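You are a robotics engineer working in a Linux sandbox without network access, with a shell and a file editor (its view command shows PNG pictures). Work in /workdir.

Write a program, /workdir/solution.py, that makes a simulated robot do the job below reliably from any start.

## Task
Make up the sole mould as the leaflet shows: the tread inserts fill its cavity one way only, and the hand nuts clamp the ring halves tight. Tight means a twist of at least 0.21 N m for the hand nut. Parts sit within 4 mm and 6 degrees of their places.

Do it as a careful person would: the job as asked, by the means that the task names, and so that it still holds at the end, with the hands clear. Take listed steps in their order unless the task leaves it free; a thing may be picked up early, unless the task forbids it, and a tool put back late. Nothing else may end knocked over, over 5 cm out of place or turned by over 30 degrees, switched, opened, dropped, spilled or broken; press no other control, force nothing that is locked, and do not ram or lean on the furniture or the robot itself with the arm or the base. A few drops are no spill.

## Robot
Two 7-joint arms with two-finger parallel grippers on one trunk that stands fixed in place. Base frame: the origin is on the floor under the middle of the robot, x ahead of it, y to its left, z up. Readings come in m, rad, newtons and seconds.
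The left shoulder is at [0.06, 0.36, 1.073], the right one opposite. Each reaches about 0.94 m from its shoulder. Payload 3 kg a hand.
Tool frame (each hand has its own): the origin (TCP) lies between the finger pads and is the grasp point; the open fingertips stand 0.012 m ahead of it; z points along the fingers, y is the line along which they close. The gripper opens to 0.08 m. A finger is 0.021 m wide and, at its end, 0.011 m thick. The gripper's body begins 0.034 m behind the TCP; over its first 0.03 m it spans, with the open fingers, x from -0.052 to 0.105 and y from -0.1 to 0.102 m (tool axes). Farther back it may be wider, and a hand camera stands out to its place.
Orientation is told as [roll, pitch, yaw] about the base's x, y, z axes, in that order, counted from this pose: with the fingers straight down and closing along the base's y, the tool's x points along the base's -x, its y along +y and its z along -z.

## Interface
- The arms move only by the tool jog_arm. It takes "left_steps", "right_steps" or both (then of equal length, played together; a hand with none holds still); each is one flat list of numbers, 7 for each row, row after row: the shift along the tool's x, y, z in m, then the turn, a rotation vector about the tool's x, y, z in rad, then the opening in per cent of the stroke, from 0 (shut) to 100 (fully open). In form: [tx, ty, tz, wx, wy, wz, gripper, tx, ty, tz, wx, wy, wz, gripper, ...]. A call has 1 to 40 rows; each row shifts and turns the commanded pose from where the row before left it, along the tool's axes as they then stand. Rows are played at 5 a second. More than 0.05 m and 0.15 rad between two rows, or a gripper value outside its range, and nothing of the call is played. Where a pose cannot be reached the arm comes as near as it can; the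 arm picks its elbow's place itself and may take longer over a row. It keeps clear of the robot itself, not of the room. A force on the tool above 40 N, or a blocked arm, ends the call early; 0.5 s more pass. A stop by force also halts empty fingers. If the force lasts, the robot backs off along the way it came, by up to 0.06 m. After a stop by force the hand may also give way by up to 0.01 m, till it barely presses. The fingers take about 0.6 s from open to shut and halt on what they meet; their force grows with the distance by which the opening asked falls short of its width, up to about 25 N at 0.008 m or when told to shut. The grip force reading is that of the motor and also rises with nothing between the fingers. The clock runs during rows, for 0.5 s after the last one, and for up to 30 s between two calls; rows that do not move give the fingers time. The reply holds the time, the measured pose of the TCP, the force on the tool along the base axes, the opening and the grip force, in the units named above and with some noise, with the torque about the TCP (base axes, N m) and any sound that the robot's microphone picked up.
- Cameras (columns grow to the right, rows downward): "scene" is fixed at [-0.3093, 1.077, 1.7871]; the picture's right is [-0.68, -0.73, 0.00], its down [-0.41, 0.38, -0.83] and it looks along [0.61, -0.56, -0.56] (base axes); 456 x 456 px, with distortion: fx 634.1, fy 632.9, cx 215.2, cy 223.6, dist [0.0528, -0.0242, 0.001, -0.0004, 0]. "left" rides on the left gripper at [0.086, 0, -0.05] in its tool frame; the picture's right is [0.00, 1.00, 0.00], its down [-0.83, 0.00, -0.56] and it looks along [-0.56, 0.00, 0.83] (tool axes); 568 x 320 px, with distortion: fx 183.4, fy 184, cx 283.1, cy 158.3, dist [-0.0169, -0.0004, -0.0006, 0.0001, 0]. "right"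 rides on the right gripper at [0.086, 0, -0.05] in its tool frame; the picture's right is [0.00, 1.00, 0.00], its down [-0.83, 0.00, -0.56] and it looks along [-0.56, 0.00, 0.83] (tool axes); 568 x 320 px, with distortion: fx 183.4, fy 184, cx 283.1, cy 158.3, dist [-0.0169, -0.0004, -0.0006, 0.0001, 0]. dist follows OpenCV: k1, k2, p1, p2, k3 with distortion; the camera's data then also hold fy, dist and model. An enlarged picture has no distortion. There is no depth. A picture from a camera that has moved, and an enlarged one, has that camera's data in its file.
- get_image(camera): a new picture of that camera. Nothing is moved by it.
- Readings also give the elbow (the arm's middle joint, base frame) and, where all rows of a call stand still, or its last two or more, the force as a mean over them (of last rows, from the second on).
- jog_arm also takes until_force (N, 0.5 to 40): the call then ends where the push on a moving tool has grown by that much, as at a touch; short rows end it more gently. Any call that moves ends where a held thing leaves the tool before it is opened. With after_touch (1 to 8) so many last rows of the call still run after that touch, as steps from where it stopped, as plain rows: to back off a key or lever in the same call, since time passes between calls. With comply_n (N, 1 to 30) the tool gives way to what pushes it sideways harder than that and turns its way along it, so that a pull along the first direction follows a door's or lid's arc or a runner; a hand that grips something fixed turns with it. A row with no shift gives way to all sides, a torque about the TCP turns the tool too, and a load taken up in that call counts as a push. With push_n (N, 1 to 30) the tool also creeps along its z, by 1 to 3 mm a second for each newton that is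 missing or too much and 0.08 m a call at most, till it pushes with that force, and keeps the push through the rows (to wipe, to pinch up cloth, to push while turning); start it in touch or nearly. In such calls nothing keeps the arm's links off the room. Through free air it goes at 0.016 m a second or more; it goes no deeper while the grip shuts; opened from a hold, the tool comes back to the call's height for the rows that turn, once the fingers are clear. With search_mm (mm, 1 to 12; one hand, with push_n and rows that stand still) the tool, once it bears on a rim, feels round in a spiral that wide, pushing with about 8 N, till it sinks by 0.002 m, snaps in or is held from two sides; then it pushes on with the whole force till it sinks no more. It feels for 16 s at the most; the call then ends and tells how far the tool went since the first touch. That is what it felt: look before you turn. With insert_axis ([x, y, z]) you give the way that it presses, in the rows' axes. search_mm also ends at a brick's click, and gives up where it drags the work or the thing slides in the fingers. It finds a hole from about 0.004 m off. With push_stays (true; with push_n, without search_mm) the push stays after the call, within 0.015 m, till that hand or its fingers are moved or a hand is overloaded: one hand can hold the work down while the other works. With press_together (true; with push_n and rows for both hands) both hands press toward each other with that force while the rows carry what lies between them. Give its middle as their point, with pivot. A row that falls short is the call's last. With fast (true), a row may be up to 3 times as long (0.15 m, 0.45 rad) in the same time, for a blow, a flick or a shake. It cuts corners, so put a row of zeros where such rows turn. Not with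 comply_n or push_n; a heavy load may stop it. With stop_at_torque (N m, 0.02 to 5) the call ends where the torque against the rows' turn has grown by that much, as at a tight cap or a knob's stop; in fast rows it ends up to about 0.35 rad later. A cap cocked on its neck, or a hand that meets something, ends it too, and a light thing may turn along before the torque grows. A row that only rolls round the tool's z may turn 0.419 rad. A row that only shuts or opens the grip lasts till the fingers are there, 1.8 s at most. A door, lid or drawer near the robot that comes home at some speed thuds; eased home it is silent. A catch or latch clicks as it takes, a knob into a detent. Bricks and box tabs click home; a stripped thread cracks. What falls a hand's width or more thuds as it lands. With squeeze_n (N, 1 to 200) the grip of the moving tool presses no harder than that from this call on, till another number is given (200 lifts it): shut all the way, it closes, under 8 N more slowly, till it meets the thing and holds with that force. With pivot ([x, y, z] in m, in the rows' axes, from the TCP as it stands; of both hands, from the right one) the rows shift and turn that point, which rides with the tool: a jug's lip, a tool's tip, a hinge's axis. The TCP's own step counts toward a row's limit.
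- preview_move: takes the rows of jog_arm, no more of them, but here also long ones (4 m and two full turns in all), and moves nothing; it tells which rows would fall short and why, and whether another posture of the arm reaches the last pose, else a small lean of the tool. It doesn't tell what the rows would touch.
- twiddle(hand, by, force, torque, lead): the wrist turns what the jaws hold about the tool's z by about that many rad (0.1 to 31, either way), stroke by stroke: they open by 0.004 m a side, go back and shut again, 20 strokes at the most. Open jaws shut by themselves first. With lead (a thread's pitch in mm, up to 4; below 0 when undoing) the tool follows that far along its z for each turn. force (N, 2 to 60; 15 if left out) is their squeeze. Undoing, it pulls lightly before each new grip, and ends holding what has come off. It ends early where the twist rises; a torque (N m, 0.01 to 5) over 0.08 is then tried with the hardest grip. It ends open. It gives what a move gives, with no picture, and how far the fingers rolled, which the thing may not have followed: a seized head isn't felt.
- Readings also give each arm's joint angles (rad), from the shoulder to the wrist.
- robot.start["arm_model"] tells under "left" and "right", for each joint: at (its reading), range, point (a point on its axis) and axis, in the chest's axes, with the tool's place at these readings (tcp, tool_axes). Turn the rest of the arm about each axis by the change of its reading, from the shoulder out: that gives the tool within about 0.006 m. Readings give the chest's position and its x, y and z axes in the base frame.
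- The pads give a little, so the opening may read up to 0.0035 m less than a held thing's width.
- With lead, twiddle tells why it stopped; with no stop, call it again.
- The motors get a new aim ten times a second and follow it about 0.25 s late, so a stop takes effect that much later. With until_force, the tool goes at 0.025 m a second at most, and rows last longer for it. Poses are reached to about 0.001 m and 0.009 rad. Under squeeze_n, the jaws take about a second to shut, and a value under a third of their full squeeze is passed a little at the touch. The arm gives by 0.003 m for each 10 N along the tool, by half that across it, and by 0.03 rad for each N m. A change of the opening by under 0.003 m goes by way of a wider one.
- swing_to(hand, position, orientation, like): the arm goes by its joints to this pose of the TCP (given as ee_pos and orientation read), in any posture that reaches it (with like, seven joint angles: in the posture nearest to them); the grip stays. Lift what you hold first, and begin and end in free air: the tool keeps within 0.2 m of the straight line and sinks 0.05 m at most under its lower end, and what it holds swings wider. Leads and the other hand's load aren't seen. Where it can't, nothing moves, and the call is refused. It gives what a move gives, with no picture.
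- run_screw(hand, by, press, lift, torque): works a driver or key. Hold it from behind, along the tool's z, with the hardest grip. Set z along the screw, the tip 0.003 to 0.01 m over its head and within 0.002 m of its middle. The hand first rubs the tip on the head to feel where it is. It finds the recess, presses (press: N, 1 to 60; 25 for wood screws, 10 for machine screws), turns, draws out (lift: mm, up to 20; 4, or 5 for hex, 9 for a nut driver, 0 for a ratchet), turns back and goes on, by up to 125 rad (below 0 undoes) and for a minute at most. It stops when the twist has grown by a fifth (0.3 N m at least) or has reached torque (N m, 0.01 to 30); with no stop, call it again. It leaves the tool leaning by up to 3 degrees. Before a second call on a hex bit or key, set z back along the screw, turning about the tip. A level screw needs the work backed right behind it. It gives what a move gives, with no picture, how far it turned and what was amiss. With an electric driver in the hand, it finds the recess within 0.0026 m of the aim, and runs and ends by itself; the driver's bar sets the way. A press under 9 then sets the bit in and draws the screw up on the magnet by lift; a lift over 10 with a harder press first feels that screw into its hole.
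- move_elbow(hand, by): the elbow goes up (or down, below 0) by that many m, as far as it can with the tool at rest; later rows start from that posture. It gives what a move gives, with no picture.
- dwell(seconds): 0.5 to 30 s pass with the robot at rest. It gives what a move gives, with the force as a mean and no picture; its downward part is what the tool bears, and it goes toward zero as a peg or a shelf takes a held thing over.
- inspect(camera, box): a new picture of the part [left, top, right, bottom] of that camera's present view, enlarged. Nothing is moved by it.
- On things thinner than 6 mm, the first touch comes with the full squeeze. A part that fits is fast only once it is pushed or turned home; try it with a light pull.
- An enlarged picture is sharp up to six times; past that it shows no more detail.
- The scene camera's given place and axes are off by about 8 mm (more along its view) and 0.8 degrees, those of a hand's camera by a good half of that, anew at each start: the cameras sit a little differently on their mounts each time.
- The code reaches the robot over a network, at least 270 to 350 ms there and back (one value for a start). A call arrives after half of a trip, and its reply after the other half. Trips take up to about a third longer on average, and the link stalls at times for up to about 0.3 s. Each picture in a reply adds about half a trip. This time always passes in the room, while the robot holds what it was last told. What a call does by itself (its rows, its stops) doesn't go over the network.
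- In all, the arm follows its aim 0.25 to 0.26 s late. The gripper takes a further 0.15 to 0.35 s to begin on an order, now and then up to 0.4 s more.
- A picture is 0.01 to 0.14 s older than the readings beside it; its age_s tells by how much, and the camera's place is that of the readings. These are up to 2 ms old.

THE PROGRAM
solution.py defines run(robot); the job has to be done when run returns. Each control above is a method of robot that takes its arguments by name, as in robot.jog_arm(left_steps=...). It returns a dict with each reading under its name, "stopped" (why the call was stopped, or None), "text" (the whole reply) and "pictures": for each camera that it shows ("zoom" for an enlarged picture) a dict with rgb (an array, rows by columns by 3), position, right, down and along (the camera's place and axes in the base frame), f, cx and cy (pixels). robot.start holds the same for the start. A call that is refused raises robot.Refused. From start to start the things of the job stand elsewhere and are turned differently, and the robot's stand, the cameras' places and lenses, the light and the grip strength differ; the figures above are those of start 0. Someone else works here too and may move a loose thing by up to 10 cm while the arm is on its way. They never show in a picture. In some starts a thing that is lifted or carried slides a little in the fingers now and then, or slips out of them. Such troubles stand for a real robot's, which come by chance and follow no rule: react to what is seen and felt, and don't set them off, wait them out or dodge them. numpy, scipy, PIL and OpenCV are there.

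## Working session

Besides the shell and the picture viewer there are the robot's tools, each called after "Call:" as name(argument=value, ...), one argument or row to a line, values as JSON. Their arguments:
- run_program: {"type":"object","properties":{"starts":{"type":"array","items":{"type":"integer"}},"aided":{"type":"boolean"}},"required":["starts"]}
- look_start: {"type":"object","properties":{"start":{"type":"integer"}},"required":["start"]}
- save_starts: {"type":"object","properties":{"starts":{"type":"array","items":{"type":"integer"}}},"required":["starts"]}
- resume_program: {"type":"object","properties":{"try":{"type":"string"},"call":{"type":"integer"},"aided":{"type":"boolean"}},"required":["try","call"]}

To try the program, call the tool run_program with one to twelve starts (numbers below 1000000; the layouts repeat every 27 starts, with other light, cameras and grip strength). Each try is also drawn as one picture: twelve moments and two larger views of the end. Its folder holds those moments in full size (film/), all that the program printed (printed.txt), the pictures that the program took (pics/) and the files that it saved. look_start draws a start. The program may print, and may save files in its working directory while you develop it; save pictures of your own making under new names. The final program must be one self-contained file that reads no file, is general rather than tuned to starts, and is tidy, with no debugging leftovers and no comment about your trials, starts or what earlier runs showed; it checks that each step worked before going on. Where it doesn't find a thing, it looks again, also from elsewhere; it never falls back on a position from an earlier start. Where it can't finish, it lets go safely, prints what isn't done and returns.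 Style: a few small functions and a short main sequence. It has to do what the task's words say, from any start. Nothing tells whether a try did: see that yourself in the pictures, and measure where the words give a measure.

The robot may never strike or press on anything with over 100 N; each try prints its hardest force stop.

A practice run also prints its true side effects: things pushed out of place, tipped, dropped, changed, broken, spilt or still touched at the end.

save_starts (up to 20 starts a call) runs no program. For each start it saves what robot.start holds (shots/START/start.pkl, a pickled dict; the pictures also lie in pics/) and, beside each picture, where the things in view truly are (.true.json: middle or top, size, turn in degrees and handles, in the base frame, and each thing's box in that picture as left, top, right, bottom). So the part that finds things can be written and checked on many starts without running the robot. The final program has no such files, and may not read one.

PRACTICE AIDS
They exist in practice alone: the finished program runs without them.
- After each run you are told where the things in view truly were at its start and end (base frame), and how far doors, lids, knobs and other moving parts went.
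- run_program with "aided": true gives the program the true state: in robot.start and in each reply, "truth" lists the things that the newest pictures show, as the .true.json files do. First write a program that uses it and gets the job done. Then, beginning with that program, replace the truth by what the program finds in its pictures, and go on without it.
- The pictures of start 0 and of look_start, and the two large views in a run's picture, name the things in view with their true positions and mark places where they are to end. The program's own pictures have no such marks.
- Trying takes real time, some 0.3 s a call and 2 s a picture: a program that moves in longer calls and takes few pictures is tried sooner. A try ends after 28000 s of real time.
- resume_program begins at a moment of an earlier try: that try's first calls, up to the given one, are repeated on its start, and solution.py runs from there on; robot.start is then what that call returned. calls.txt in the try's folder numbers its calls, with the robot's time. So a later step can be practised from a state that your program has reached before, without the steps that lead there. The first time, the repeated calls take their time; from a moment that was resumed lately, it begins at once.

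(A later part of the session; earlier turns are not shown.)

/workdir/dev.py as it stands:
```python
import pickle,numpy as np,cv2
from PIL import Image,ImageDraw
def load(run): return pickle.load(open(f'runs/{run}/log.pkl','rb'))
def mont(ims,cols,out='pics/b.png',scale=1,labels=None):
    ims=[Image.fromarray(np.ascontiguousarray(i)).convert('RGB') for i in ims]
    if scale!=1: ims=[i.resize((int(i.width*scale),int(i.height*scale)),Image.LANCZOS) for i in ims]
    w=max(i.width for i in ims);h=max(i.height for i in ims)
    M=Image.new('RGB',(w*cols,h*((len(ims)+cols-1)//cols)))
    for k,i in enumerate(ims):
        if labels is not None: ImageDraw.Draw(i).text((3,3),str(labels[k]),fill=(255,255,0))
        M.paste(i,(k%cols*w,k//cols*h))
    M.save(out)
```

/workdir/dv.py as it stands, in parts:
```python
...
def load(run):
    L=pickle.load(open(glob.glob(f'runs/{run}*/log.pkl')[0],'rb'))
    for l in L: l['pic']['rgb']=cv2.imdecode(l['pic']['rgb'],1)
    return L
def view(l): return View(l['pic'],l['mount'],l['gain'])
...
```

```bash
cd /workdir && grep -h -A12 Traceback runs/030_start7/trace.txt runs/030_start15/trace.txt | grep -E "Error|Trouble"; grep -h -B1 "sits.*False" runs/030_start1[58]/trace.txt | cut -c1-200; cat > t27.py <<'EOF'
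from dv import *
S=[]
for r in (15,16,17,18,19,7):
    L=load('030_start%d'%r)
    for k in range(6):
        s=[l for l in L if l['tag']=='close%d'%k]
        if s: S.append(s[-1])
mont([np.uint8(view(l).rgb.clip(0,255))[:,124:444] for l in S],8,scale=0.7,labels=['']*len(S))
EOF
python3 t27.py
```

```text
    raise Trouble('the fingers did not close on it')
<run_path>.Trouble: the fingers did not close on it
    raise Trouble('the fingers came down on something')
<run_path>.Trouble: the fingers came down on something
    raise Trouble('the fingers came down on something')
<run_path>.Trouble: the fingers came down on something
 110   200         locate heel tip insert (-2.0 -4.7 1.1 | -1.8 -0.2 -1.8) q 0.88
 110   200       sits:heel tip insert False [([0.69, 0.096, 0.77], -91.0, 0)]
--
 304   626         locate far tread insert (-2.4 -11.1 -7.3 | -24.7 -19.2 -11.8) q 0.18
 304   626       sits:far tread insert False [([0.838, 0.391, 0.75], -173.0, 0)]
--
 346   713         locate far tread insert (0.9 1.5 2.0 | 10.5 -2.0 1.0) q 0.57
 346   713       sits:far tread insert False [([0.713, -0.061, 0.77], -90.0, 0)]
--
 208   375         locate far toe insert (-1.0 -1.0 1.5 | -5.3 -4.4 1.0) q 0.67
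 208   375       sits:far toe insert False [([0.715, -0.102, 0.77], -90.0, 0)]
```

View /workdir/pics/b.png

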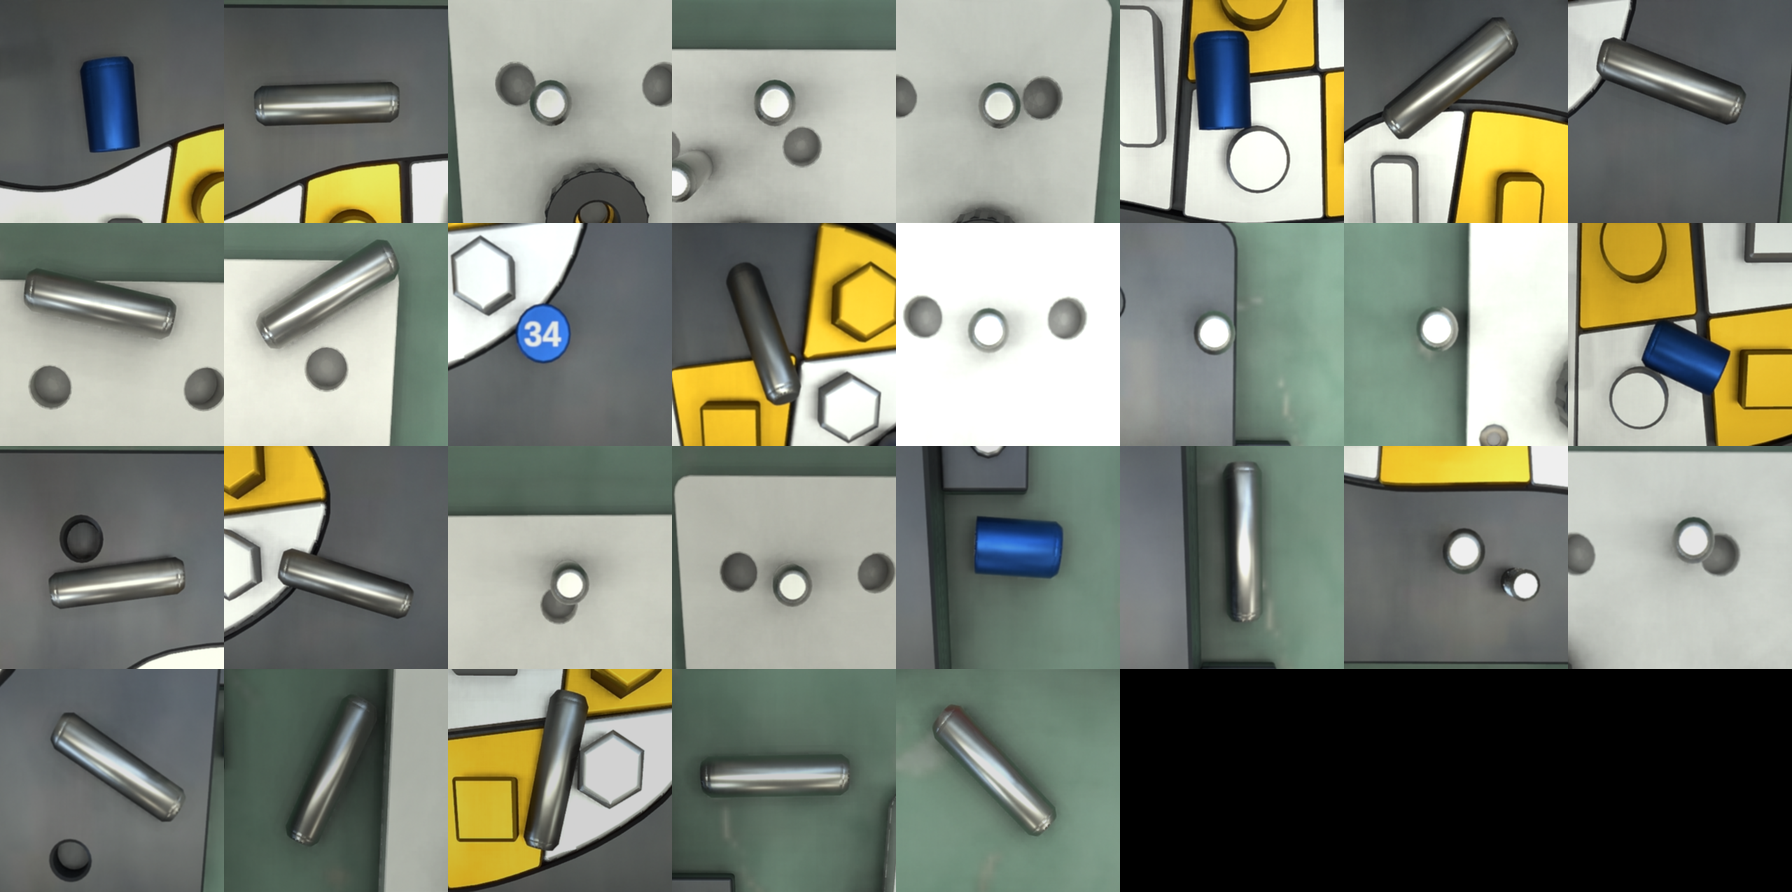

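```bash
cd /workdir && cat build.sh && cat src/a_geometry.py src/b_parts.py
```

```text
#!/bin/bash
cd /workdir; cat src/*.py > final.py; python3 lint.py final.py u; awk 'length>100{print "long line " FNR}' final.py
if [ "$1" = final ]; then cp final.py solution.py; else cat final.py tail.py $1 > solution.py; python3 lint.py solution.py; fi; wc -l final.py
"""Make up the sole mould in the leaflet's order: inserts, size plug, pillars, ring halves, nuts.

Lengths are in metres, except in the tables of the parts' drawings, which are in millimetres.
A pose is (x, y, z, roll, pitch, yaw) in the base frame.
"""
from collections import namedtuple

import cv2
import numpy as np
from scipy.interpolate import CubicSpline
from scipy.optimize import least_squares
from scipy.spatial.transform import Rotation

PI = np.pi
MM = 1e-3
UP = np.array([0.0, 0.0, 1.0])


# ---------------------------------------------------------------- geometry

def wrap(angle):
    return (angle + PI) % (2 * PI) - PI


def unit(vectors):
    return vectors / np.linalg.norm(vectors, axis=-1, keepdims=True)


def turn(pose):
    return Rotation.from_euler('xyz', pose[..., 3:]).as_matrix()


def place(pose, points):
    """Points of a thing's own frame in the base frame, for one pose or for many."""
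    moved = np.asarray(points) @ np.swapaxes(turn(pose), -1, -2)
    return moved + (pose[:3] if pose.ndim == 1 else pose[:, None, :3])


def upright(position, yaw=0.0):
    return np.array([*position, 0, 0, yaw], float)


def raised(pose, height):
    return pose + (0, 0, height, 0, 0, 0)


def compose(outer, inner):
    """A pose that is given in the frame of another, in the base frame."""
    angles = Rotation.from_matrix(turn(outer) @ turn(inner)).as_euler('xyz')
    return np.r_[place(outer, inner[:3]), angles]


def inverse(pose):
    back = turn(pose).T
    return np.r_[-back @ pose[:3], Rotation.from_matrix(back).as_euler('xyz')]


def tilt(pose):
    return np.arccos(min(turn(pose)[2, 2], 1))


def apart(first, second):
    """The level distance between two points or poses."""
    return np.linalg.norm(np.subtract(first[:2], second[:2]))


def area(points):
    """The area of the convex hull of these points, seen from above."""
    return cv2.contourArea(cv2.convexHull(np.float32(points[:, :2])))


def box(length, width):
    return np.array([(1, 1), (-1, 1), (-1, -1), (1, -1)]) * (length / 2, width / 2)


def polygon(across, sides=24, centre=(0, 0)):
    angles = (np.arange(sides) + 0.5) * 2 * PI / sides
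    return np.c_[np.cos(angles), np.sin(angles)] * across / 2 / np.cos(PI / sides) + centre


def hole(across, centre):
    return polygon(across, centre=centre)[::-1]


def cut(corners, degrees, offset):
    """What is left of a polygon behind the line with this normal and offset."""
    depth = offset - corners @ (np.cos(np.radians(degrees)), np.sin(np.radians(degrees)))
    kept = []
    for p, q, a, b in zip(corners, np.roll(corners, -1, 0), depth, np.roll(depth, -1)):
        kept += [p] * int(a >= 0) + ([p + (q - p) * a / (a - b)] if a * b < 0 else [])
    return np.array(kept)


def outline(corners, height, step):
    """Rows of (point, outward normal), evenly spread along a polygon that runs anticlockwise."""
    sides = np.roll(corners, -1, 0) - corners
    lengths = np.linalg.norm(sides, axis=1)
    ends = np.cumsum(lengths)
    along = np.arange(step / 2, ends[-1], step)
    i = np.searchsorted(ends, along)
    x, y = unit(sides[i]).T
    points = corners[i] + np.c_[x, y] * (along - ends[i] + lengths[i])[:, None]
    return np.c_[np.c_[points, 0 * x + height] * MM, y, -x, 0 * x]


# ---------------------------------------------------------------- the parts' drawings
# The mould's frame: origin in the middle of its top, x from heel to toe, y away from the robot.

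CAVITY = [(-123.2, -0.6), (-113.7, -20.9), (-89.9, -30.4), (-67.8, -31.6), (-33.2, -32.0),
          (-22.7, -33.4), (-10.3, -35.2), (22.6, -40.5), (39.6, -39.4), (58.8, -37.2),
          (75.5, -32.3), (119.2, -2.0), (123.2, 13.3), (116.6, 28.6), (74.7, 44.5), (60.3, 45.7),
          (39.3, 44.3), (18.1, 41.2), (2.8, 35.1), (-22.4, 25.1), (-51.9, 28.7), (-68.4, 31.0),
          (-91.1, 30.3), (-113.5, 21.1)]
CROSS_JOINTS = [(0, -200), (-7.84, -80.3), (8.08, -43.31), (-5.54, 8.22), (5.81, 44.17),
                (-6.53, 80.16), (0, 200)]           # normal and offset of the joints of the inserts
LONG_JOINT = (96.36, -1.81)
PILLAR_HOLES = [(-125, 60, -16), (-125, -60, -16), (125, 60, -16), (125, -60, -16)]
STUDS = [(-45, 56, 20), (-45, -56, 20)]             # where a nut's foot meets the thread
PLUG_HOLE = (-25.6, -0.1, 0)                        # in the waist insert's frame
RACK = [(x, 28, -12) for x in (-66, -22, 22, 66)]   # the pillars' feet, in the tray's frame
MOULD_SIZE = (330, 163.5)
BENCH, TRAY_TOP, MOULD_TOP = 0.740, 0.756, 0.770    # heights over the floor, in metres

# A tone weighs red, green and blue so that a thing is brighter than what lies round it.
TONES = dict(silver=(2, -1, 0), yellow=(2, -1, 0), blue=(-1, 0, 1.5), red=(1.5, -1, 0),
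             black=(0, -1, 0), grey=(1, -2, 1))
Shape = namedtuple('Shape', 'colour edge')

# A part's origin is on its underside, below where it is gripped. There it has this width and so
# many sides. The TCP holds it at a height, and at yaws that leave the fingers room at its seat,
# into which it sinks by its depth. An insert goes down on a side that is still free.
Part = namedtuple('Part', 'name colour edge width sides height yaws depth seat free',
                  defaults=(None, None))
ALONG, ACROSS = (PI / 2, -PI / 2), (0,)


def sole(inset):
    """The cavity's outline, drawn in by inset."""
    rim = np.array(CAVITY + CAVITY[:1])
    along = np.r_[0, np.cumsum(np.linalg.norm(np.diff(rim, axis=0), axis=1))]
    curve, steps = CubicSpline(along, rim, bc_type='periodic'), np.arange(0, along[-1], 2.0)
    return curve(steps) + inset * unit(curve(steps, 1))[:, ::-1] * (-1, 1)


def insert(name, colour, row, side, knob, width, sides, yaws, free):
    """An 8 mm plate with a knob on it."""
    (back, start), (front, end) = CROSS_JOINTS[row:row + 2]
    plate = cut(cut(sole(1.9), back + 180, -start - 0.55), front, end - 0.55)
    if side:
        plate = cut(plate, LONG_JOINT[0] + 90 * (1 + side), -side * LONG_JOINT[1] - 0.55)
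    top = box(width - 1, 30) if sides == 2 else polygon(width - 1, sides)
    edge = np.r_[outline(plate - knob, 7.4, 2.5), outline(top, 20.6, 1.5)]
    return Part(name + ' insert', colour, edge, width * MM, sides, 0.0195, yaws, 0.01, (*knob, -10),
                np.r_[free, 0] * MM)


def ring_half(colour, side):
    """A 10 mm plate with a handle and three holes."""
    inner = sole(2.6)
    inner = np.roll(inner, -inner[:, 0].argmin(), 0)
    toe = inner[:, 0].argmax()
    ends = [(-145, 0), (-145, 75.3 * side), (145, 75.3 * side), (145, 11.7)]
    plate = np.r_[ends, inner[toe::-1]] if side < 0 else np.r_[ends[::-1], inner[:toe:-1]]
    handle = (15, 61 * side)
    rims = [plate] + [hole(11.2, at[:2]) for at in PILLAR_HOLES + STUDS if at[1] * side > 0]
    edge = np.vstack([outline(rim - handle, 10, 5) for rim in rims])
    return Part(colour + ' ring half', colour, edge, 0.052, 2, 0.0215, ALONG[1:], 0.028,
                (*handle, 0))


def peg(name, colour, rims, length, width, height, yaw, depth):
    """A round part that stands upright; rims are the diameters of the circles on its top."""
    edge = np.vstack([outline(polygon(across), length, across / 14) for across in rims])
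    return Part(name, colour, edge, width * MM, 24, height * MM, (yaw,), depth * MM)


MOULD = Shape('black', outline(box(*MOULD_SIZE), -2, 5))
TRAY = Shape('silver', outline(box(168.5, 109), 0, 4))
INSERTS = [insert('heel tip', 'silver', 0, 0, (-96.6, 1.35), 11, 2, ALONG, (3, 0)),
           insert('heel', 'yellow', 1, 0, (-62.6, -2.75), 11, 2, ALONG, (2.5, 0)),
           insert('waist', 'silver', 2, 0, (-2.6, -1.2), 11, 2, ALONG, (2.5, -0.3)),
           insert('far toe', 'yellow', 5, 1, (97.4, 21.6), 15, 6, ALONG, (-2.5, -2)),
           insert('near toe', 'silver', 5, -1, (95.0, -5.2), 15, 6, ALONG, (-4, -1.5)),
           insert('far tread', 'silver', 4, 1, (62.3, 25.0), 15, 4, ACROSS, (-2.5, -2)),
           insert('near tread', 'yellow', 4, -1, (62.5, -14.1), 15, 4, ACROSS, (-3, -1)),
           insert('far ball', 'yellow', 3, 1, (26.1, 20.3), 16, 24, ACROSS, (0, -3)),
           insert('near ball', 'silver', 3, -1, (26.65, -19.2), 16, 24, ACROSS, (0, -0.5))]
WAIST = INSERTS[2]
RINGS = BLUE_RING, RED_RING = ring_half('blue', -1), ring_half('red', 1)
PLUG = peg('size plug', 'blue', [13.4], 21.6, 13, 25, PI, 8)
PILLAR = peg('guide pillar', 'silver', [6.4], 38, 9, 34, 0.2 - PI / 2, 16)
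NUT = peg('hand nut', 'black', [29.4, 13], 20, 29, 21, PI, 8)
```

```bash
cd /workdir && cat src/c_vision.py
```

```text
# ---------------------------------------------------------------- seeing

MAT = np.array([110.0, 140.0, 118.0])               # the mat's colour in a balanced picture
FLAT = [0, 1, 5]                                    # the components of a pose that slide on a table
NEARBY = (0.005, 0.005, 0, 0, 0, 0.1)               # how far a pose may be off after a first look
RANDOM = np.random.default_rng(0)


def balance(rgb):
    """The gains that give the green mat its usual colour."""
    r, g, b = np.moveaxis(rgb.astype(float), 2, 0)
    mat = rgb[(g > 1.03 * r) & (g > 1.06 * b) & (b > 0.6 * g)]
    return MAT / np.median(mat, axis=0) if len(mat) > 1000 else np.ones(3)


class View:
    """A picture, free of distortion, with the place and the axes of its camera."""

    def __init__(self, picture, mount, gain):
        self.lens = np.array([[picture['f'], 0, picture['cx'] - 0.5],
                              [0, picture.get('fy', picture['f']), picture['cy'] - 0.5], [0, 0, 1]])
        self.rgb = np.float32(np.minimum(picture['rgb'] * gain, 255 * np.min(gain)))
        if 'dist' in picture:
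            self.rgb = cv2.undistort(self.rgb, self.lens, np.array(picture['dist']))
        self.rgb = cv2.GaussianBlur(self.rgb, (0, 0), 0.7)
        axes = np.column_stack([picture['right'], picture['down'], picture['along']])
        self.told = np.array(picture['position']), Rotation.from_matrix(axes).as_matrix()
        self.remount(mount)

    def remount(self, mount):
        """Allow for how the camera really sits on the hand."""
        position, axes = self.told
        self.position = position + axes @ mount[:3]
        self.axes = axes @ Rotation.from_rotvec(mount[3:]).as_matrix()

    def project(self, points):
        seen = (points - self.position) @ (self.axes @ self.lens.T)
        return seen[..., :2] / np.maximum(seen[..., 2:], 1e-3)

    def ground(self, pixels, height):
        """The points at this height that the pixels show."""
        rays = np.c_[pixels, np.ones(len(pixels))] @ np.linalg.inv(self.axes @ self.lens.T)
        return self.position + rays * (height - self.position[2]) / np.minimum(rays[:, 2:], -1e-3)

    def tone(self, colour):
        return self.rgb @ np.float32(TONES[colour])

    def mask(self, colour):
        r, g, b = np.moveaxis(self.rgb, 2, 0) + 1
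        return {'mat': lambda: (g > 1.1 * r) & (g > 1.05 * b) & (b > 0.6 * g),
                'yellow': lambda: (b < 0.7 * g) & (r > 0.95 * g) & (r < 1.8 * g) & (r > 60),
                'silver': lambda: (r > 0.92 * g) & (b > 0.8 * g) & (b < 1.25 * g) & (g > 110),
                'blue': lambda: (b > 1.8 * r) & (b > 1.25 * g) & (b > 50),
                'red': lambda: (r > 2.2 * g) & (r > 50),
                'black': lambda: (g < 105) & (g < 1.12 * r) & (b < 1.4 * g) & (r < 1.4 * g),
                }[colour]().astype(np.uint8)

    def patches(self, shape, height):
        """The outlines, at this height, of the patches with about a shape's colour and size."""
        mask = cv2.morphologyEx(self.mask(shape.colour), cv2.MORPH_OPEN, np.ones((2, 2)))
        contours, _ = cv2.findContours(mask, cv2.RETR_EXTERNAL, cv2.CHAIN_APPROX_NONE)
        rims = [self.ground(contour[:, 0], height) for contour in contours]
        misfits = [abs(np.log(area(rim) / area(shape.edge) + 1e-6)) for rim in rims]
        return [rims[i] for i in np.argsort(misfits)
                if misfits[i] < 1 and 0.57 < rims[i][:, 0].mean() < 1.0]


def sample(image, pixels):
    """The image's values at pixels of any place; not a number outside it."""
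    flat = np.float32(pixels).reshape(-1, pixels.shape[-2], 2)
    values = cv2.remap(image, flat, None, cv2.INTER_LINEAR, borderValue=np.nan)
    return values.reshape(pixels.shape[:-1])


def contrast(view, shape, poses, gap):
    """For each pose and outline point: how clearly (-1 to 1) the tone falls across the outline."""
    points, normals = shape.edge[:, :3], shape.edge[:, 3:]
    tone = view.tone(shape.colour)
    inside, outside = (sample(tone, view.project(place(poses, points + normals * side)))
                       for side in (-gap, gap))
    return np.nan_to_num(np.tanh((inside - outside) / 30))


def search(views, shape, pose, spread, count=2000, gap=0.003):
    """The pose, within spread of this one, in which the outline fits best: sift and narrow down."""
    spread = np.array(spread, float)
    middle = np.r_[shape.edge[:, :2].mean(0), 0]
    shape = Shape(shape.colour, shape.edge - np.r_[middle, 0, 0, 0])
    size = np.linalg.norm(shape.edge[:, :2], axis=1).mean()
    poses = compose(pose, upright(middle)) + RANDOM.uniform(-1, 1, (count, 6)) * spread
    for gap in np.geomspace(gap, 0.0008, 5):
        chunks = np.array_split(poses, len(poses) // 5000 + 1)
        scores = np.concatenate([sum(contrast(view, shape, chunk, gap).mean(1) for view in views)
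                                 for chunk in chunks])
        best = poses[np.argsort(-scores)[:count // 40]]
        step = np.minimum(gap / 2 / np.array([1, 1, 1, size, size, size]), spread / 2)
        poses = np.r_[best, np.repeat(best, 20, 0) + RANDOM.normal(size=(20 * len(best), 6)) * step]
    return compose(best[0], upright(-middle))


def edges(view, shape, pose, reach, wanted=True):
    """The outline points that have an edge within reach, with that edge's pixel and normal."""
    points, normals = shape.edge[:, :3], shape.edge[:, 3:]
    pixels = view.project(place(pose, points))
    along = view.project(place(pose, points + np.cross(UP, normals) * MM)) - pixels
    across = unit(along + 1e-9)[:, ::-1] * (-1, 1)
    span = max(2, round(np.median(np.linalg.norm(along, axis=1)) * reach / MM))
    steps, tone = np.arange(-span - 0.75, span + 1, 0.5), view.tone(shape.colour)
    profile = sample(tone, pixels[:, None] + across[:, None] * steps[:, None])
    fall = np.nan_to_num(profile[:, :-3] - profile[:, 3:])
    peak = fall.argmax(1).clip(1, fall.shape[1] - 2)
    a, b, c = (fall[np.arange(len(fall)), peak + k] for k in (-1, 0, 1))
    offset = steps[peak] + 0.75 + 0.25 * (a - c) / np.minimum(a - 2 * b + c, -1e-3)
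    pixels = pixels + across * offset[:, None]
    slant = np.subtract(*sample(tone, pixels + 2 * unit(along + 1e-9) * [[[1]], [[-1]]]))
    good = wanted & (b > 6) & (b >= a) & (b >= c) & (abs(slant) < 0.7 * b)
    return points[good], pixels[good], across[good]


def misses(view, pose, found):
    """How far (mm) the outline points, in this pose, lie from the edges found for them."""
    points, pixels, across = found
    points = place(pose, points)
    scale = (points - view.position) @ view.axes[:, 2] / view.lens[0, 0] / MM
    return ((view.project(points) - pixels) * across).sum(1) * scale


def fit(views, shape, pose, free=FLAT, reaches=(0.002, 0.001)):
    """The pose refined in its free components, and the share of the outline that bears it out."""
    pose, free = pose.copy(), list(free)
    bounds = (pose + np.outer((-1, 1), (0.02, 0.02, 0.02, 0.3, 0.3, 0.3)))[:, free]
    for reach in reaches:
        found = [edges(view, shape, pose, reach) for view in views]

        def residuals(values):
            pose[free] = values
            return np.concatenate([misses(view, pose, each) for view, each in zip(views, found)])
        if len(residuals(pose[free])) < 12:
            return pose, 0.0
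        left = residuals(least_squares(residuals, pose[free], bounds=bounds, loss='cauchy',
                                       f_scale=0.3, x_scale='jac', max_nfev=20).x)
    return pose, (abs(left) < 0.7).sum() / len(shape.edge) / len(views)


def locate(views, shape, pose, spread=NEARBY, count=500, free=FLAT):
    """The shape's pose within spread of this one, and the share of its outline that is seen."""
    pose, _ = fit(views, shape, search(views, shape, pose, spread, count), free)
    return pose, np.mean([fit([view], shape, pose, (0, 1), [0.001])[1] for view in views])


def coloured(view, shape, pose):
    """The share of the band just inside the outline that has the shape's colour."""
    band = place(pose, shape.edge[:, :3] - shape.edge[:, 3:] * 0.002)
    return np.nan_to_num(sample(np.float32(view.mask(shape.colour)), view.project(band))).mean()


def lay_over(shape, point, yaw):
    """The pose that puts the middle of a shape's outline over a point."""
    return compose(upright(point, yaw), upright([*-shape.edge[:, :2].mean(0), 0]))


def silhouette(view, mould, reach):
    """The edges of those sides of the mould that stand out against the mat."""
    points, normals = place(mould, MOULD.edge[:, :3]), MOULD.edge[:, 3:] @ turn(mould).T
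    beyond = view.project(points + normals * (reach + 0.002))
    on_mat = sample(np.float32(view.mask('mat')), beyond) > 0.5
    facing_away = ((points - view.position) * normals).sum(1) > 0
    return edges(view, MOULD, mould, reach, on_mat & facing_away)


def adjust(views, mould):
    """The mould's pose and the camera's mounting that explain these views, and the typical miss.

    Each view may shift a little, since the hand's position is read with noise.
    """
    def residuals(values):
        mould[FLAT], shifts = values[6:9], values[9:].reshape(-1, 3)
        for view, shift in zip(views, shifts):
            view.remount(values[:6])
            view.position = view.position + shift
        return np.concatenate([misses(view, mould, each) for view, each in zip(views, found)]
                              + [shifts.ravel() / MM / 2])

    mould, values = mould.copy(), np.r_[np.zeros(6), mould[FLAT], np.zeros(3 * len(views))]
    for reach in (0.012, 0.005, 0.002):
        found = [silhouette(view, mould, reach) for view in views]
        values = least_squares(residuals, values, loss='soft_l1', f_scale=reach / MM / 5,
                               x_scale='jac', max_nfev=20).x
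        miss = np.median(abs(residuals(values)))
    return mould, values[:6], miss
```

```bash
cd /workdir && cat src/d_arm.py src/e_finding.py
```

```text
# ---------------------------------------------------------------- the arms

CAMERA = np.array([0.086, 0.0, -0.05])              # its place and its axes in the tool frame
CAMERA_AXES = np.array([[0, -0.827, -0.562], [1, 0, 0], [0, -0.562, 0.827]])
CLEAR = 0.845                                       # a hand this high passes over everything
POSTURE = [0, 0.4, 0, 1.9, 0, 0.85, -1.7]           # joint angles that are far from their ends


class Trouble(Exception):
    """A step went wrong in a way that another try may mend."""


class Unfinished(Exception):
    """The job can't go on."""


def tool_axes(pose):
    return turn(pose) * (-1, 1, -1)


class Arm:
    """An arm with its gripper and camera. Pitch leans the hand so that its camera's side rises."""

    def __init__(self, robot, side):
        self.robot, self.side, self.sign = robot, side, 1 if side == 'left' else -1
        self.shoulder = np.array([0.06, 0.36 * self.sign, 1.073])
        self.opening, self.holding, self.grip = 0.08, False, np.zeros(6)
        self.blocked = []                           # poses that the fingers could not get down to
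        self.mount, self.mould = np.zeros(6), None
        self.whole = robot.start['pictures'][side]
        self.read(robot.start)

    def read(self, reply):
        self.pose = self.unwound(np.r_[reply[self.side + '_ee_pos'],
                                       reply[self.side + '_orientation']])
        self.width = reply[self.side + '_gripper_width']
        self.joints = reply[self.side + '_joint angles']
        return reply.get('stopped') or ''

    def easy_yaw(self, pose):
        """The yaw that puts the wrist's roll in the middle of its range."""
        x, y = pose[:2] - self.shoulder[:2]
        return np.arctan2(y, x) - self.sign * PI / 4

    def unwound(self, pose):
        return np.r_[pose[:5], self.easy_yaw(pose) + wrap(pose[5] - self.easy_yaw(pose))]

    def overstretch(self, pose):
        """How much farther than the arm's length a pose needs the wrist to be."""
        fingers = tool_axes(pose)[:, 2]
        wrist = pose[:3] - 0.207 * fingers - self.shoulder
        stretch = np.hypot(wrist @ fingers, np.linalg.norm(np.cross(wrist, fingers)) - 0.088)
        return max(stretch - 0.714, 0)

    def shortfall(self, pose):
        """How far a pose lies beyond the arm's reach and the wrist's roll; zero within them."""
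        return self.overstretch(pose) + max(abs(wrap(pose[5] - self.easy_yaw(pose))) - 2.76, 0)

    def jog(self, rows, **options):
        """Play rows of shifts and turns. Tell whether a stop that the options ask for came."""
        rows = np.c_[rows, np.full(len(rows), self.opening / 0.0008)]
        for first in range(0, len(rows), 40):
            steps = {self.side + '_steps': rows[first:first + 40].ravel().tolist()}
            stop = self.read(self.robot.jog_arm(**steps, **options))
            if self.holding and (self.width < 0.005 or 'left the tool' in stop):
                self.holding = False
                raise Trouble('it slipped out of the fingers')
            if stop and not options:
                raise Trouble(stop)
            if stop:
                return True
        return False

    def line_to(self, goal, step):
        change = self.unwound(goal) - self.pose
        count = int(max(np.linalg.norm(change[:3]) / step, np.linalg.norm(change[3:]) / 0.13)) + 1
        return np.linspace(self.pose, self.pose + change, count + 1)

    def follow(self, path, **options):
        axes = tool_axes(path)
        back = np.swapaxes(axes[:-1], 1, 2)
        shifts = (back @ np.diff(path[:, :3], axis=0)[..., None])[..., 0]
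        turns = Rotation.from_matrix(back @ axes[1:]).as_rotvec()
        return self.jog(np.c_[shifts, turns], **options)

    def go(self, goal, step=0.03, **options):
        return self.follow(self.line_to(goal, step), **options)

    def travel(self, goal):
        """Up, across and down to a pose; tell whether the hand got there.

        The way across bends inward where the arm is too short.
        """
        if self.pose[2] < CLEAR - 0.005:
            self.go(raised(self.pose, CLEAR - self.pose[2]))
        path = self.line_to(raised(goal, max(CLEAR - goal[2], 0)), 0.025)
        for pose in path[1:-1]:
            pose[:2] += unit(self.shoulder[:2] - pose[:2]) * 1.3 * self.overstretch(pose)
        self.follow(path)
        self.go(goal)
        return np.linalg.norm((self.unwound(goal) - self.pose) * (1, 1, 1, 0.1, 0.1, 0.1)) < 0.007

    def feel(self, shift, force):
        """Creep along a shift. Tell whether something was met on the way."""
        return self.go(self.pose + np.r_[shift, 0, 0, 0], MM, until_force=force)

    def line_up(self, goal):
        """Come down to a pose from straight above, judging the line by several readings."""
        miss = goal[:2] - self.pose[:2]
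        for _ in range(3):
            self.go(np.r_[self.pose[:2] + miss, raised(goal, 0.012)[2:]])
            line = []
            for height in (0.008, 0.004, 0):
                self.go(raised(self.pose, goal[2] + height - self.pose[2]), until_force=5)
                line.append(self.pose[:2])
            miss = goal[:2] - np.mean(line, axis=0)
            if np.linalg.norm(miss) < 0.0007:
                break

    def press(self, force, **options):
        """Push straight down, giving way as the options say."""
        down = (tool_axes(self.pose).T @ -UP).tolist()
        self.jog(np.zeros((12, 6)), push_n=force, insert_axis=down, **options)

    def set_fingers(self, opening):
        self.opening, self.holding = min(opening, 0.08), False
        self.jog(np.zeros((1, 6)))

    def aim(self, point, height, least_lean=0.2, yaw=PI):
        """Put the camera this high above a point, leaning the hand as far as the reach demands."""
        for lean in np.arange(least_lean, 0.65, 0.05):
            pose = np.array([0, 0, 0, 0, lean, -self.sign * yaw], float)
            pose[:3] = point[:3] + UP * height - tool_axes(pose) @ CAMERA
            if not self.overstretch(pose):
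                break
        self.travel(pose)

    def look(self, point=None, radius=0.045):
        """A whole picture, or an enlarged one of what lies round a point."""
        if point is None:
            picture = self.whole = self.robot.get_image(camera=self.side)['pictures'][self.side]
        else:
            seen = (tool_axes(self.pose).T @ (point[:3] - self.pose[:3]) - CAMERA) @ CAMERA_AXES
            scale, size = self.whole['f'] / seen[2], np.array(self.whole['rgb'].shape[1::-1])
            half = size * min(radius * scale / size[1], 0.5)
            middle = np.clip(size / 2 + seen[:2] * scale, half, size - half)
            window = np.r_[middle - half, middle + half].round().astype(int).tolist()
            picture = self.robot.inspect(camera=self.side, box=window)['pictures']['zoom']
        self.pose[:3] = picture['position'] - tool_axes(self.pose) @ CAMERA
        return View(picture, self.mount, balance(self.whole['rgb']))

    def park(self):
        """Move out of the way, and swing into a plain posture if the arm has wound itself up."""
        self.opening = 0.08
        self.go(raised(self.pose, max(CLEAR + 0.08 - self.pose[2], 0)))
        rest = upright([0.64, 0.47 * self.sign, 1], -self.sign * PI / 2)
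        if not self.travel(rest) or self.wound_up():
            self.read(self.robot.swing_to(hand=self.side, position=rest[:3].tolist(),
                                          orientation=rest[3:].tolist(), like=POSTURE))

    def wound_up(self):
        return max(np.abs(self.joints)[[0, 2, 4]]) > 1.8 or self.joints[5] < 0


# ---------------------------------------------------------------- finding things

LEFT, MIDDLE, RIGHT = (0.75, 0.31), (0.72, 0.0), (0.69, -0.31)
FAR_LEFT, FAR_RIGHT = (0.84, 0.1), (0.82, -0.28)
# Views of the mould: the camera's place ahead of it, to the arm's side and above it; lean and yaw.
MOULD_VIEWS = [(0, 0.12, 0.2, 0.4, PI), (0, -0.12, 0.2, 0.5, PI),
               (0.045, -0.095, 0.21, 0.3, PI + 0.8), (0.11, -0.07, 0.165, 0, PI),
               (0.11, 0.12, 0.165, 0, PI), (0, 0.11, 0.165, 0, PI / 2),
               (0, 0.08, 0.27, 0.3, PI / 2), (-0.06, 0.1, 0.19, 0.3, 0),
               (-0.11, -0.11, 0.165, 0, 0), (-0.07, -0.09, 0.165, 0, -0.9)]


def lookouts(arm, first):
    """Places to look at in turn: the first, then the others on the arm's side, nearest first."""
    zones = [zone for zone in (LEFT, MIDDLE, RIGHT, FAR_LEFT, FAR_RIGHT)
             if zone[1] * arm.sign > -0.2 and zone != first]
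    zones.sort(key=lambda zone: apart(zone, first))
    return [np.array([*zone, BENCH]) for zone in [first] + zones]


def find_mould(arm):
    """Look at the mould from several sides, which also shows how the camera sits on the hand."""
    rough = MOULD._replace(colour='grey')
    for lookout in lookouts(arm, MIDDLE):
        arm.aim(lookout, 0.39, 0.45)
        view = arm.look()
        pose = search([view], rough, upright([*lookout[:2], MOULD_TOP], -PI / 2),
                      (0.1, 0.1, 0.015, 0, 0, 0.2), 8000, 0.008)
        if contrast(view, rough, pose[None], 0.003).mean() < 0.4:
            continue
        pose[2], views = MOULD_TOP, []
        for ahead, aside, *stance in MOULD_VIEWS:
            arm.aim(pose[:3] + (ahead, aside * arm.sign, 0), *stance)
            views.append(arm.look())
        mould, mount, miss = adjust(views, pose)
        if miss < 0.4:
            arm.mould, arm.mount = mould, mount
            return
    raise Unfinished('the mould was not found')


def on_mould(arm, millimetres):
    return compose(arm.mould, upright(np.multiply(millimetres, MM)))


def inside_mould(arm, points):
    """How far inside the mould's outline points lie; below zero outside it."""
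    local = place(inverse(arm.mould), points)[..., :2]
    return (np.multiply(MOULD_SIZE, MM / 2) - abs(local)).min(-1)


def radius(part):
    return max(0.5 * np.ptp(part.edge[:, 0]) - 0.02, 0.045)


def rivals(part):
    """The other parts for which an insert might be taken."""
    return [other for other in INSERTS
            if part in INSERTS and other.colour == part.colour and other is not part]


def examine_plate(arm, part, guess):
    """The pose of an insert or ring half on the bench, unless what lies there is another part."""
    middle = place(guess, part.edge[:, :3].mean(0) * (1, 1, 0))
    view = arm.look(middle, radius(part))

    def match(shape):
        return locate([view], shape, lay_over(shape, middle, 0), (0.01, 0.01, 0, 0, 0, PI), 4000,
                      FLAT + [2])
    pose, share = match(part)
    on_bench = abs(pose[2] - BENCH) < 0.015
    if share > 0.5 and on_bench and all(match(other)[1] < share for other in rivals(part)):
        return upright(view.ground(view.project(pose[None, :3]), BENCH)[0], pose[5])


def lettering(view, plug):
    """The yaw of the number on the plug's top."""
    grid = np.mgrid[-6:6:0.2, -6:6:0.2].reshape(2, -1).T * MM
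    grid = grid[np.linalg.norm(grid, axis=1) < 0.0058]
    points = plug[:3] + np.c_[grid, np.full(len(grid), PLUG.edge[0, 2])]
    red = sample(view.rgb[..., 0].copy(), view.project(points)[None])[0]
    x, y = np.linalg.eigh(np.cov(grid[red >= (red.max() + np.median(red)) / 2].T))[1][:, 1]
    return np.arctan2(y, x) % PI - PI


def examine_peg(arm, part, guess):
    """The pose of an upright round part, from straight above, or None if it isn't there."""
    top = raised(guess, part.edge[0, 2])
    arm.aim(top, 0.14)
    view = arm.look(top, 0.03)
    off = 0.003 if part is PILLAR else 0.012
    pose, share = locate([view], part, guess, (off, off, 0, 0, 0, 0), 2000, (0, 1))
    if share > 0.55:
        return upright(pose[:3], lettering(view, pose) if part is PLUG else guess[5])


def rack(view):
    """The places in the tray's rack that still hold a pillar."""
    for patch in view.patches(TRAY, TRAY_TOP):
        tray, share = locate([view], TRAY, upright(patch.mean(0), -PI / 2),
                             (0.015, 0.015, 0, 0, 0, 0.2), 4000)
        if share > 0.4:
            return [compose(tray, upright(np.multiply(foot, MM))) for foot in RACK]
    return []


def guesses(arm, part):
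    """Where, off the mould, a whole picture suggests that the part may be."""
    view = arm.look()
    if part is PILLAR:
        return rack(view)
    level, top = (BENCH, 0.008) if part.seat else (TRAY_TOP, 0.018)
    middles = [patch.mean(0) - UP * top for patch in view.patches(part, level + top)]
    return [lay_over(part, middle, -PI / 2) for middle in middles if inside_mould(arm, middle) < 0]


def find(arm, part, zone, trail):
    """The part's pose: look where the hand may have left it, then in its zone and the others."""
    arm.opening = 0.08
    for spot in [] if part is PILLAR else trail:
        pose = look_near(arm, part, spot)
        if pose is not None:
            return pose
    for lookout in lookouts(arm, zone):
        arm.aim(lookout, *((0.36, 0.4) if part.seat else (0.25, 0.3)))
        for guess in guesses(arm, part):
            pose = (examine_plate if part.seat else examine_peg)(arm, part, guess)
            if pose is not None:
                return pose


def free_spot(arm):
    """A place on the mat, in easy reach, that has room for an insert."""
    arm.aim(np.array([*LEFT, BENCH]), 0.36, 0.4)
    view = arm.look()
    x, y = np.mgrid[0.58:0.86:0.002, 0.15:0.53:0.002]
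    grid = np.stack([x, y, np.full_like(x, BENCH)], -1)
    taken = np.uint8(~(sample(np.float32(view.mask('mat')), view.project(grid)) > 0.5))
    room = cv2.distanceTransform(1 - cv2.morphologyEx(taken, cv2.MORPH_OPEN, np.ones((7, 7))),
                                 cv2.DIST_L2, 3)
    merit = np.minimum(room * 0.002, 0.06) - 0.15 * np.hypot(2 * (x - 0.7), y - 0.32)
    return grid.reshape(-1, 3)[merit.argmax()]


def stereo(arm, point, size):
    """Two enlarged pictures from above, one from each side of a point."""
    views, arm.opening = [], 0.08
    for aside in (0.05, -0.05):
        arm.aim(np.array([point[0], point[1] + aside, MOULD_TOP]), 0.17)
        views.append(arm.look(point, size))
    return views


def best_of(fits):
    return max(fits, key=lambda pose_and_share: pose_and_share[1])


def settle(views, part, pose):
    """A part's pose close to this one, level or not, and the share of its outline that is seen."""
    slant = 0.25 if part in INSERTS else 0.05 if part.seat else 0
    return locate(views, part, pose, (0.005, 0.005, 0.005, slant, slant, 0.1), 3000,
                  range(6 if part.seat else 3))


def look_near(arm, part, spot):
    """The pose of a part that has come to rest near this pose, or None if it isn't there."""
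    def attempt(shape, position, across, height):
        return settle(views, shape, search(views, shape, upright(position, spot[5]),
                                           (across, across, height, slant, slant, spin), 8000))

    def closely(shape):
        return best_of([attempt(shape, position, 0.006, 0.004) for _ in range(4)])
    views = stereo(arm, spot, radius(part) + 0.035)
    slant, spin = (0.3, PI) if part in INSERTS else (0.1, 0.4) if part.seat else (0, 0)
    rough = best_of([settle(views, part, spot)]
                    + [attempt(part, spot[:3] + (x, y, 0), 0.015, 0.023)
                       for x in (-0.028, 0, 0.028) for y in (-0.028, 0, 0.028)])
    position = rough[0][:3]
    pose, share = best_of([rough, closely(part)])
    if share < 0.55 or any(closely(other)[1] > share for other in rivals(part)):
        return None
    if not part.seat:
        return examine_peg(arm, part, pose)
    flat = tilt(pose) < 0.07 and pose[2] < BENCH + 0.005
    return upright((*pose[:2], BENCH), pose[5]) if flat else pose


def sits(arm, part, seat):
    """Whether the part is seen down in its seat."""
    if not part.seat:
        pose = examine_peg(arm, part, seat)
        return pose is not None and apart(pose, seat) < 0.004
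    views = stereo(arm, seat, radius(part))
    pose, share = settle(views, part, seat)
    seen = share > 0.45 and max(coloured(view, part, pose) for view in views) > 0.6
    level = pose[2] < seat[2] + 0.005 and tilt(pose) < 0.09
    return seen and level and apart(pose, seat) < (0.0033 if part in INSERTS else 0.004)
```

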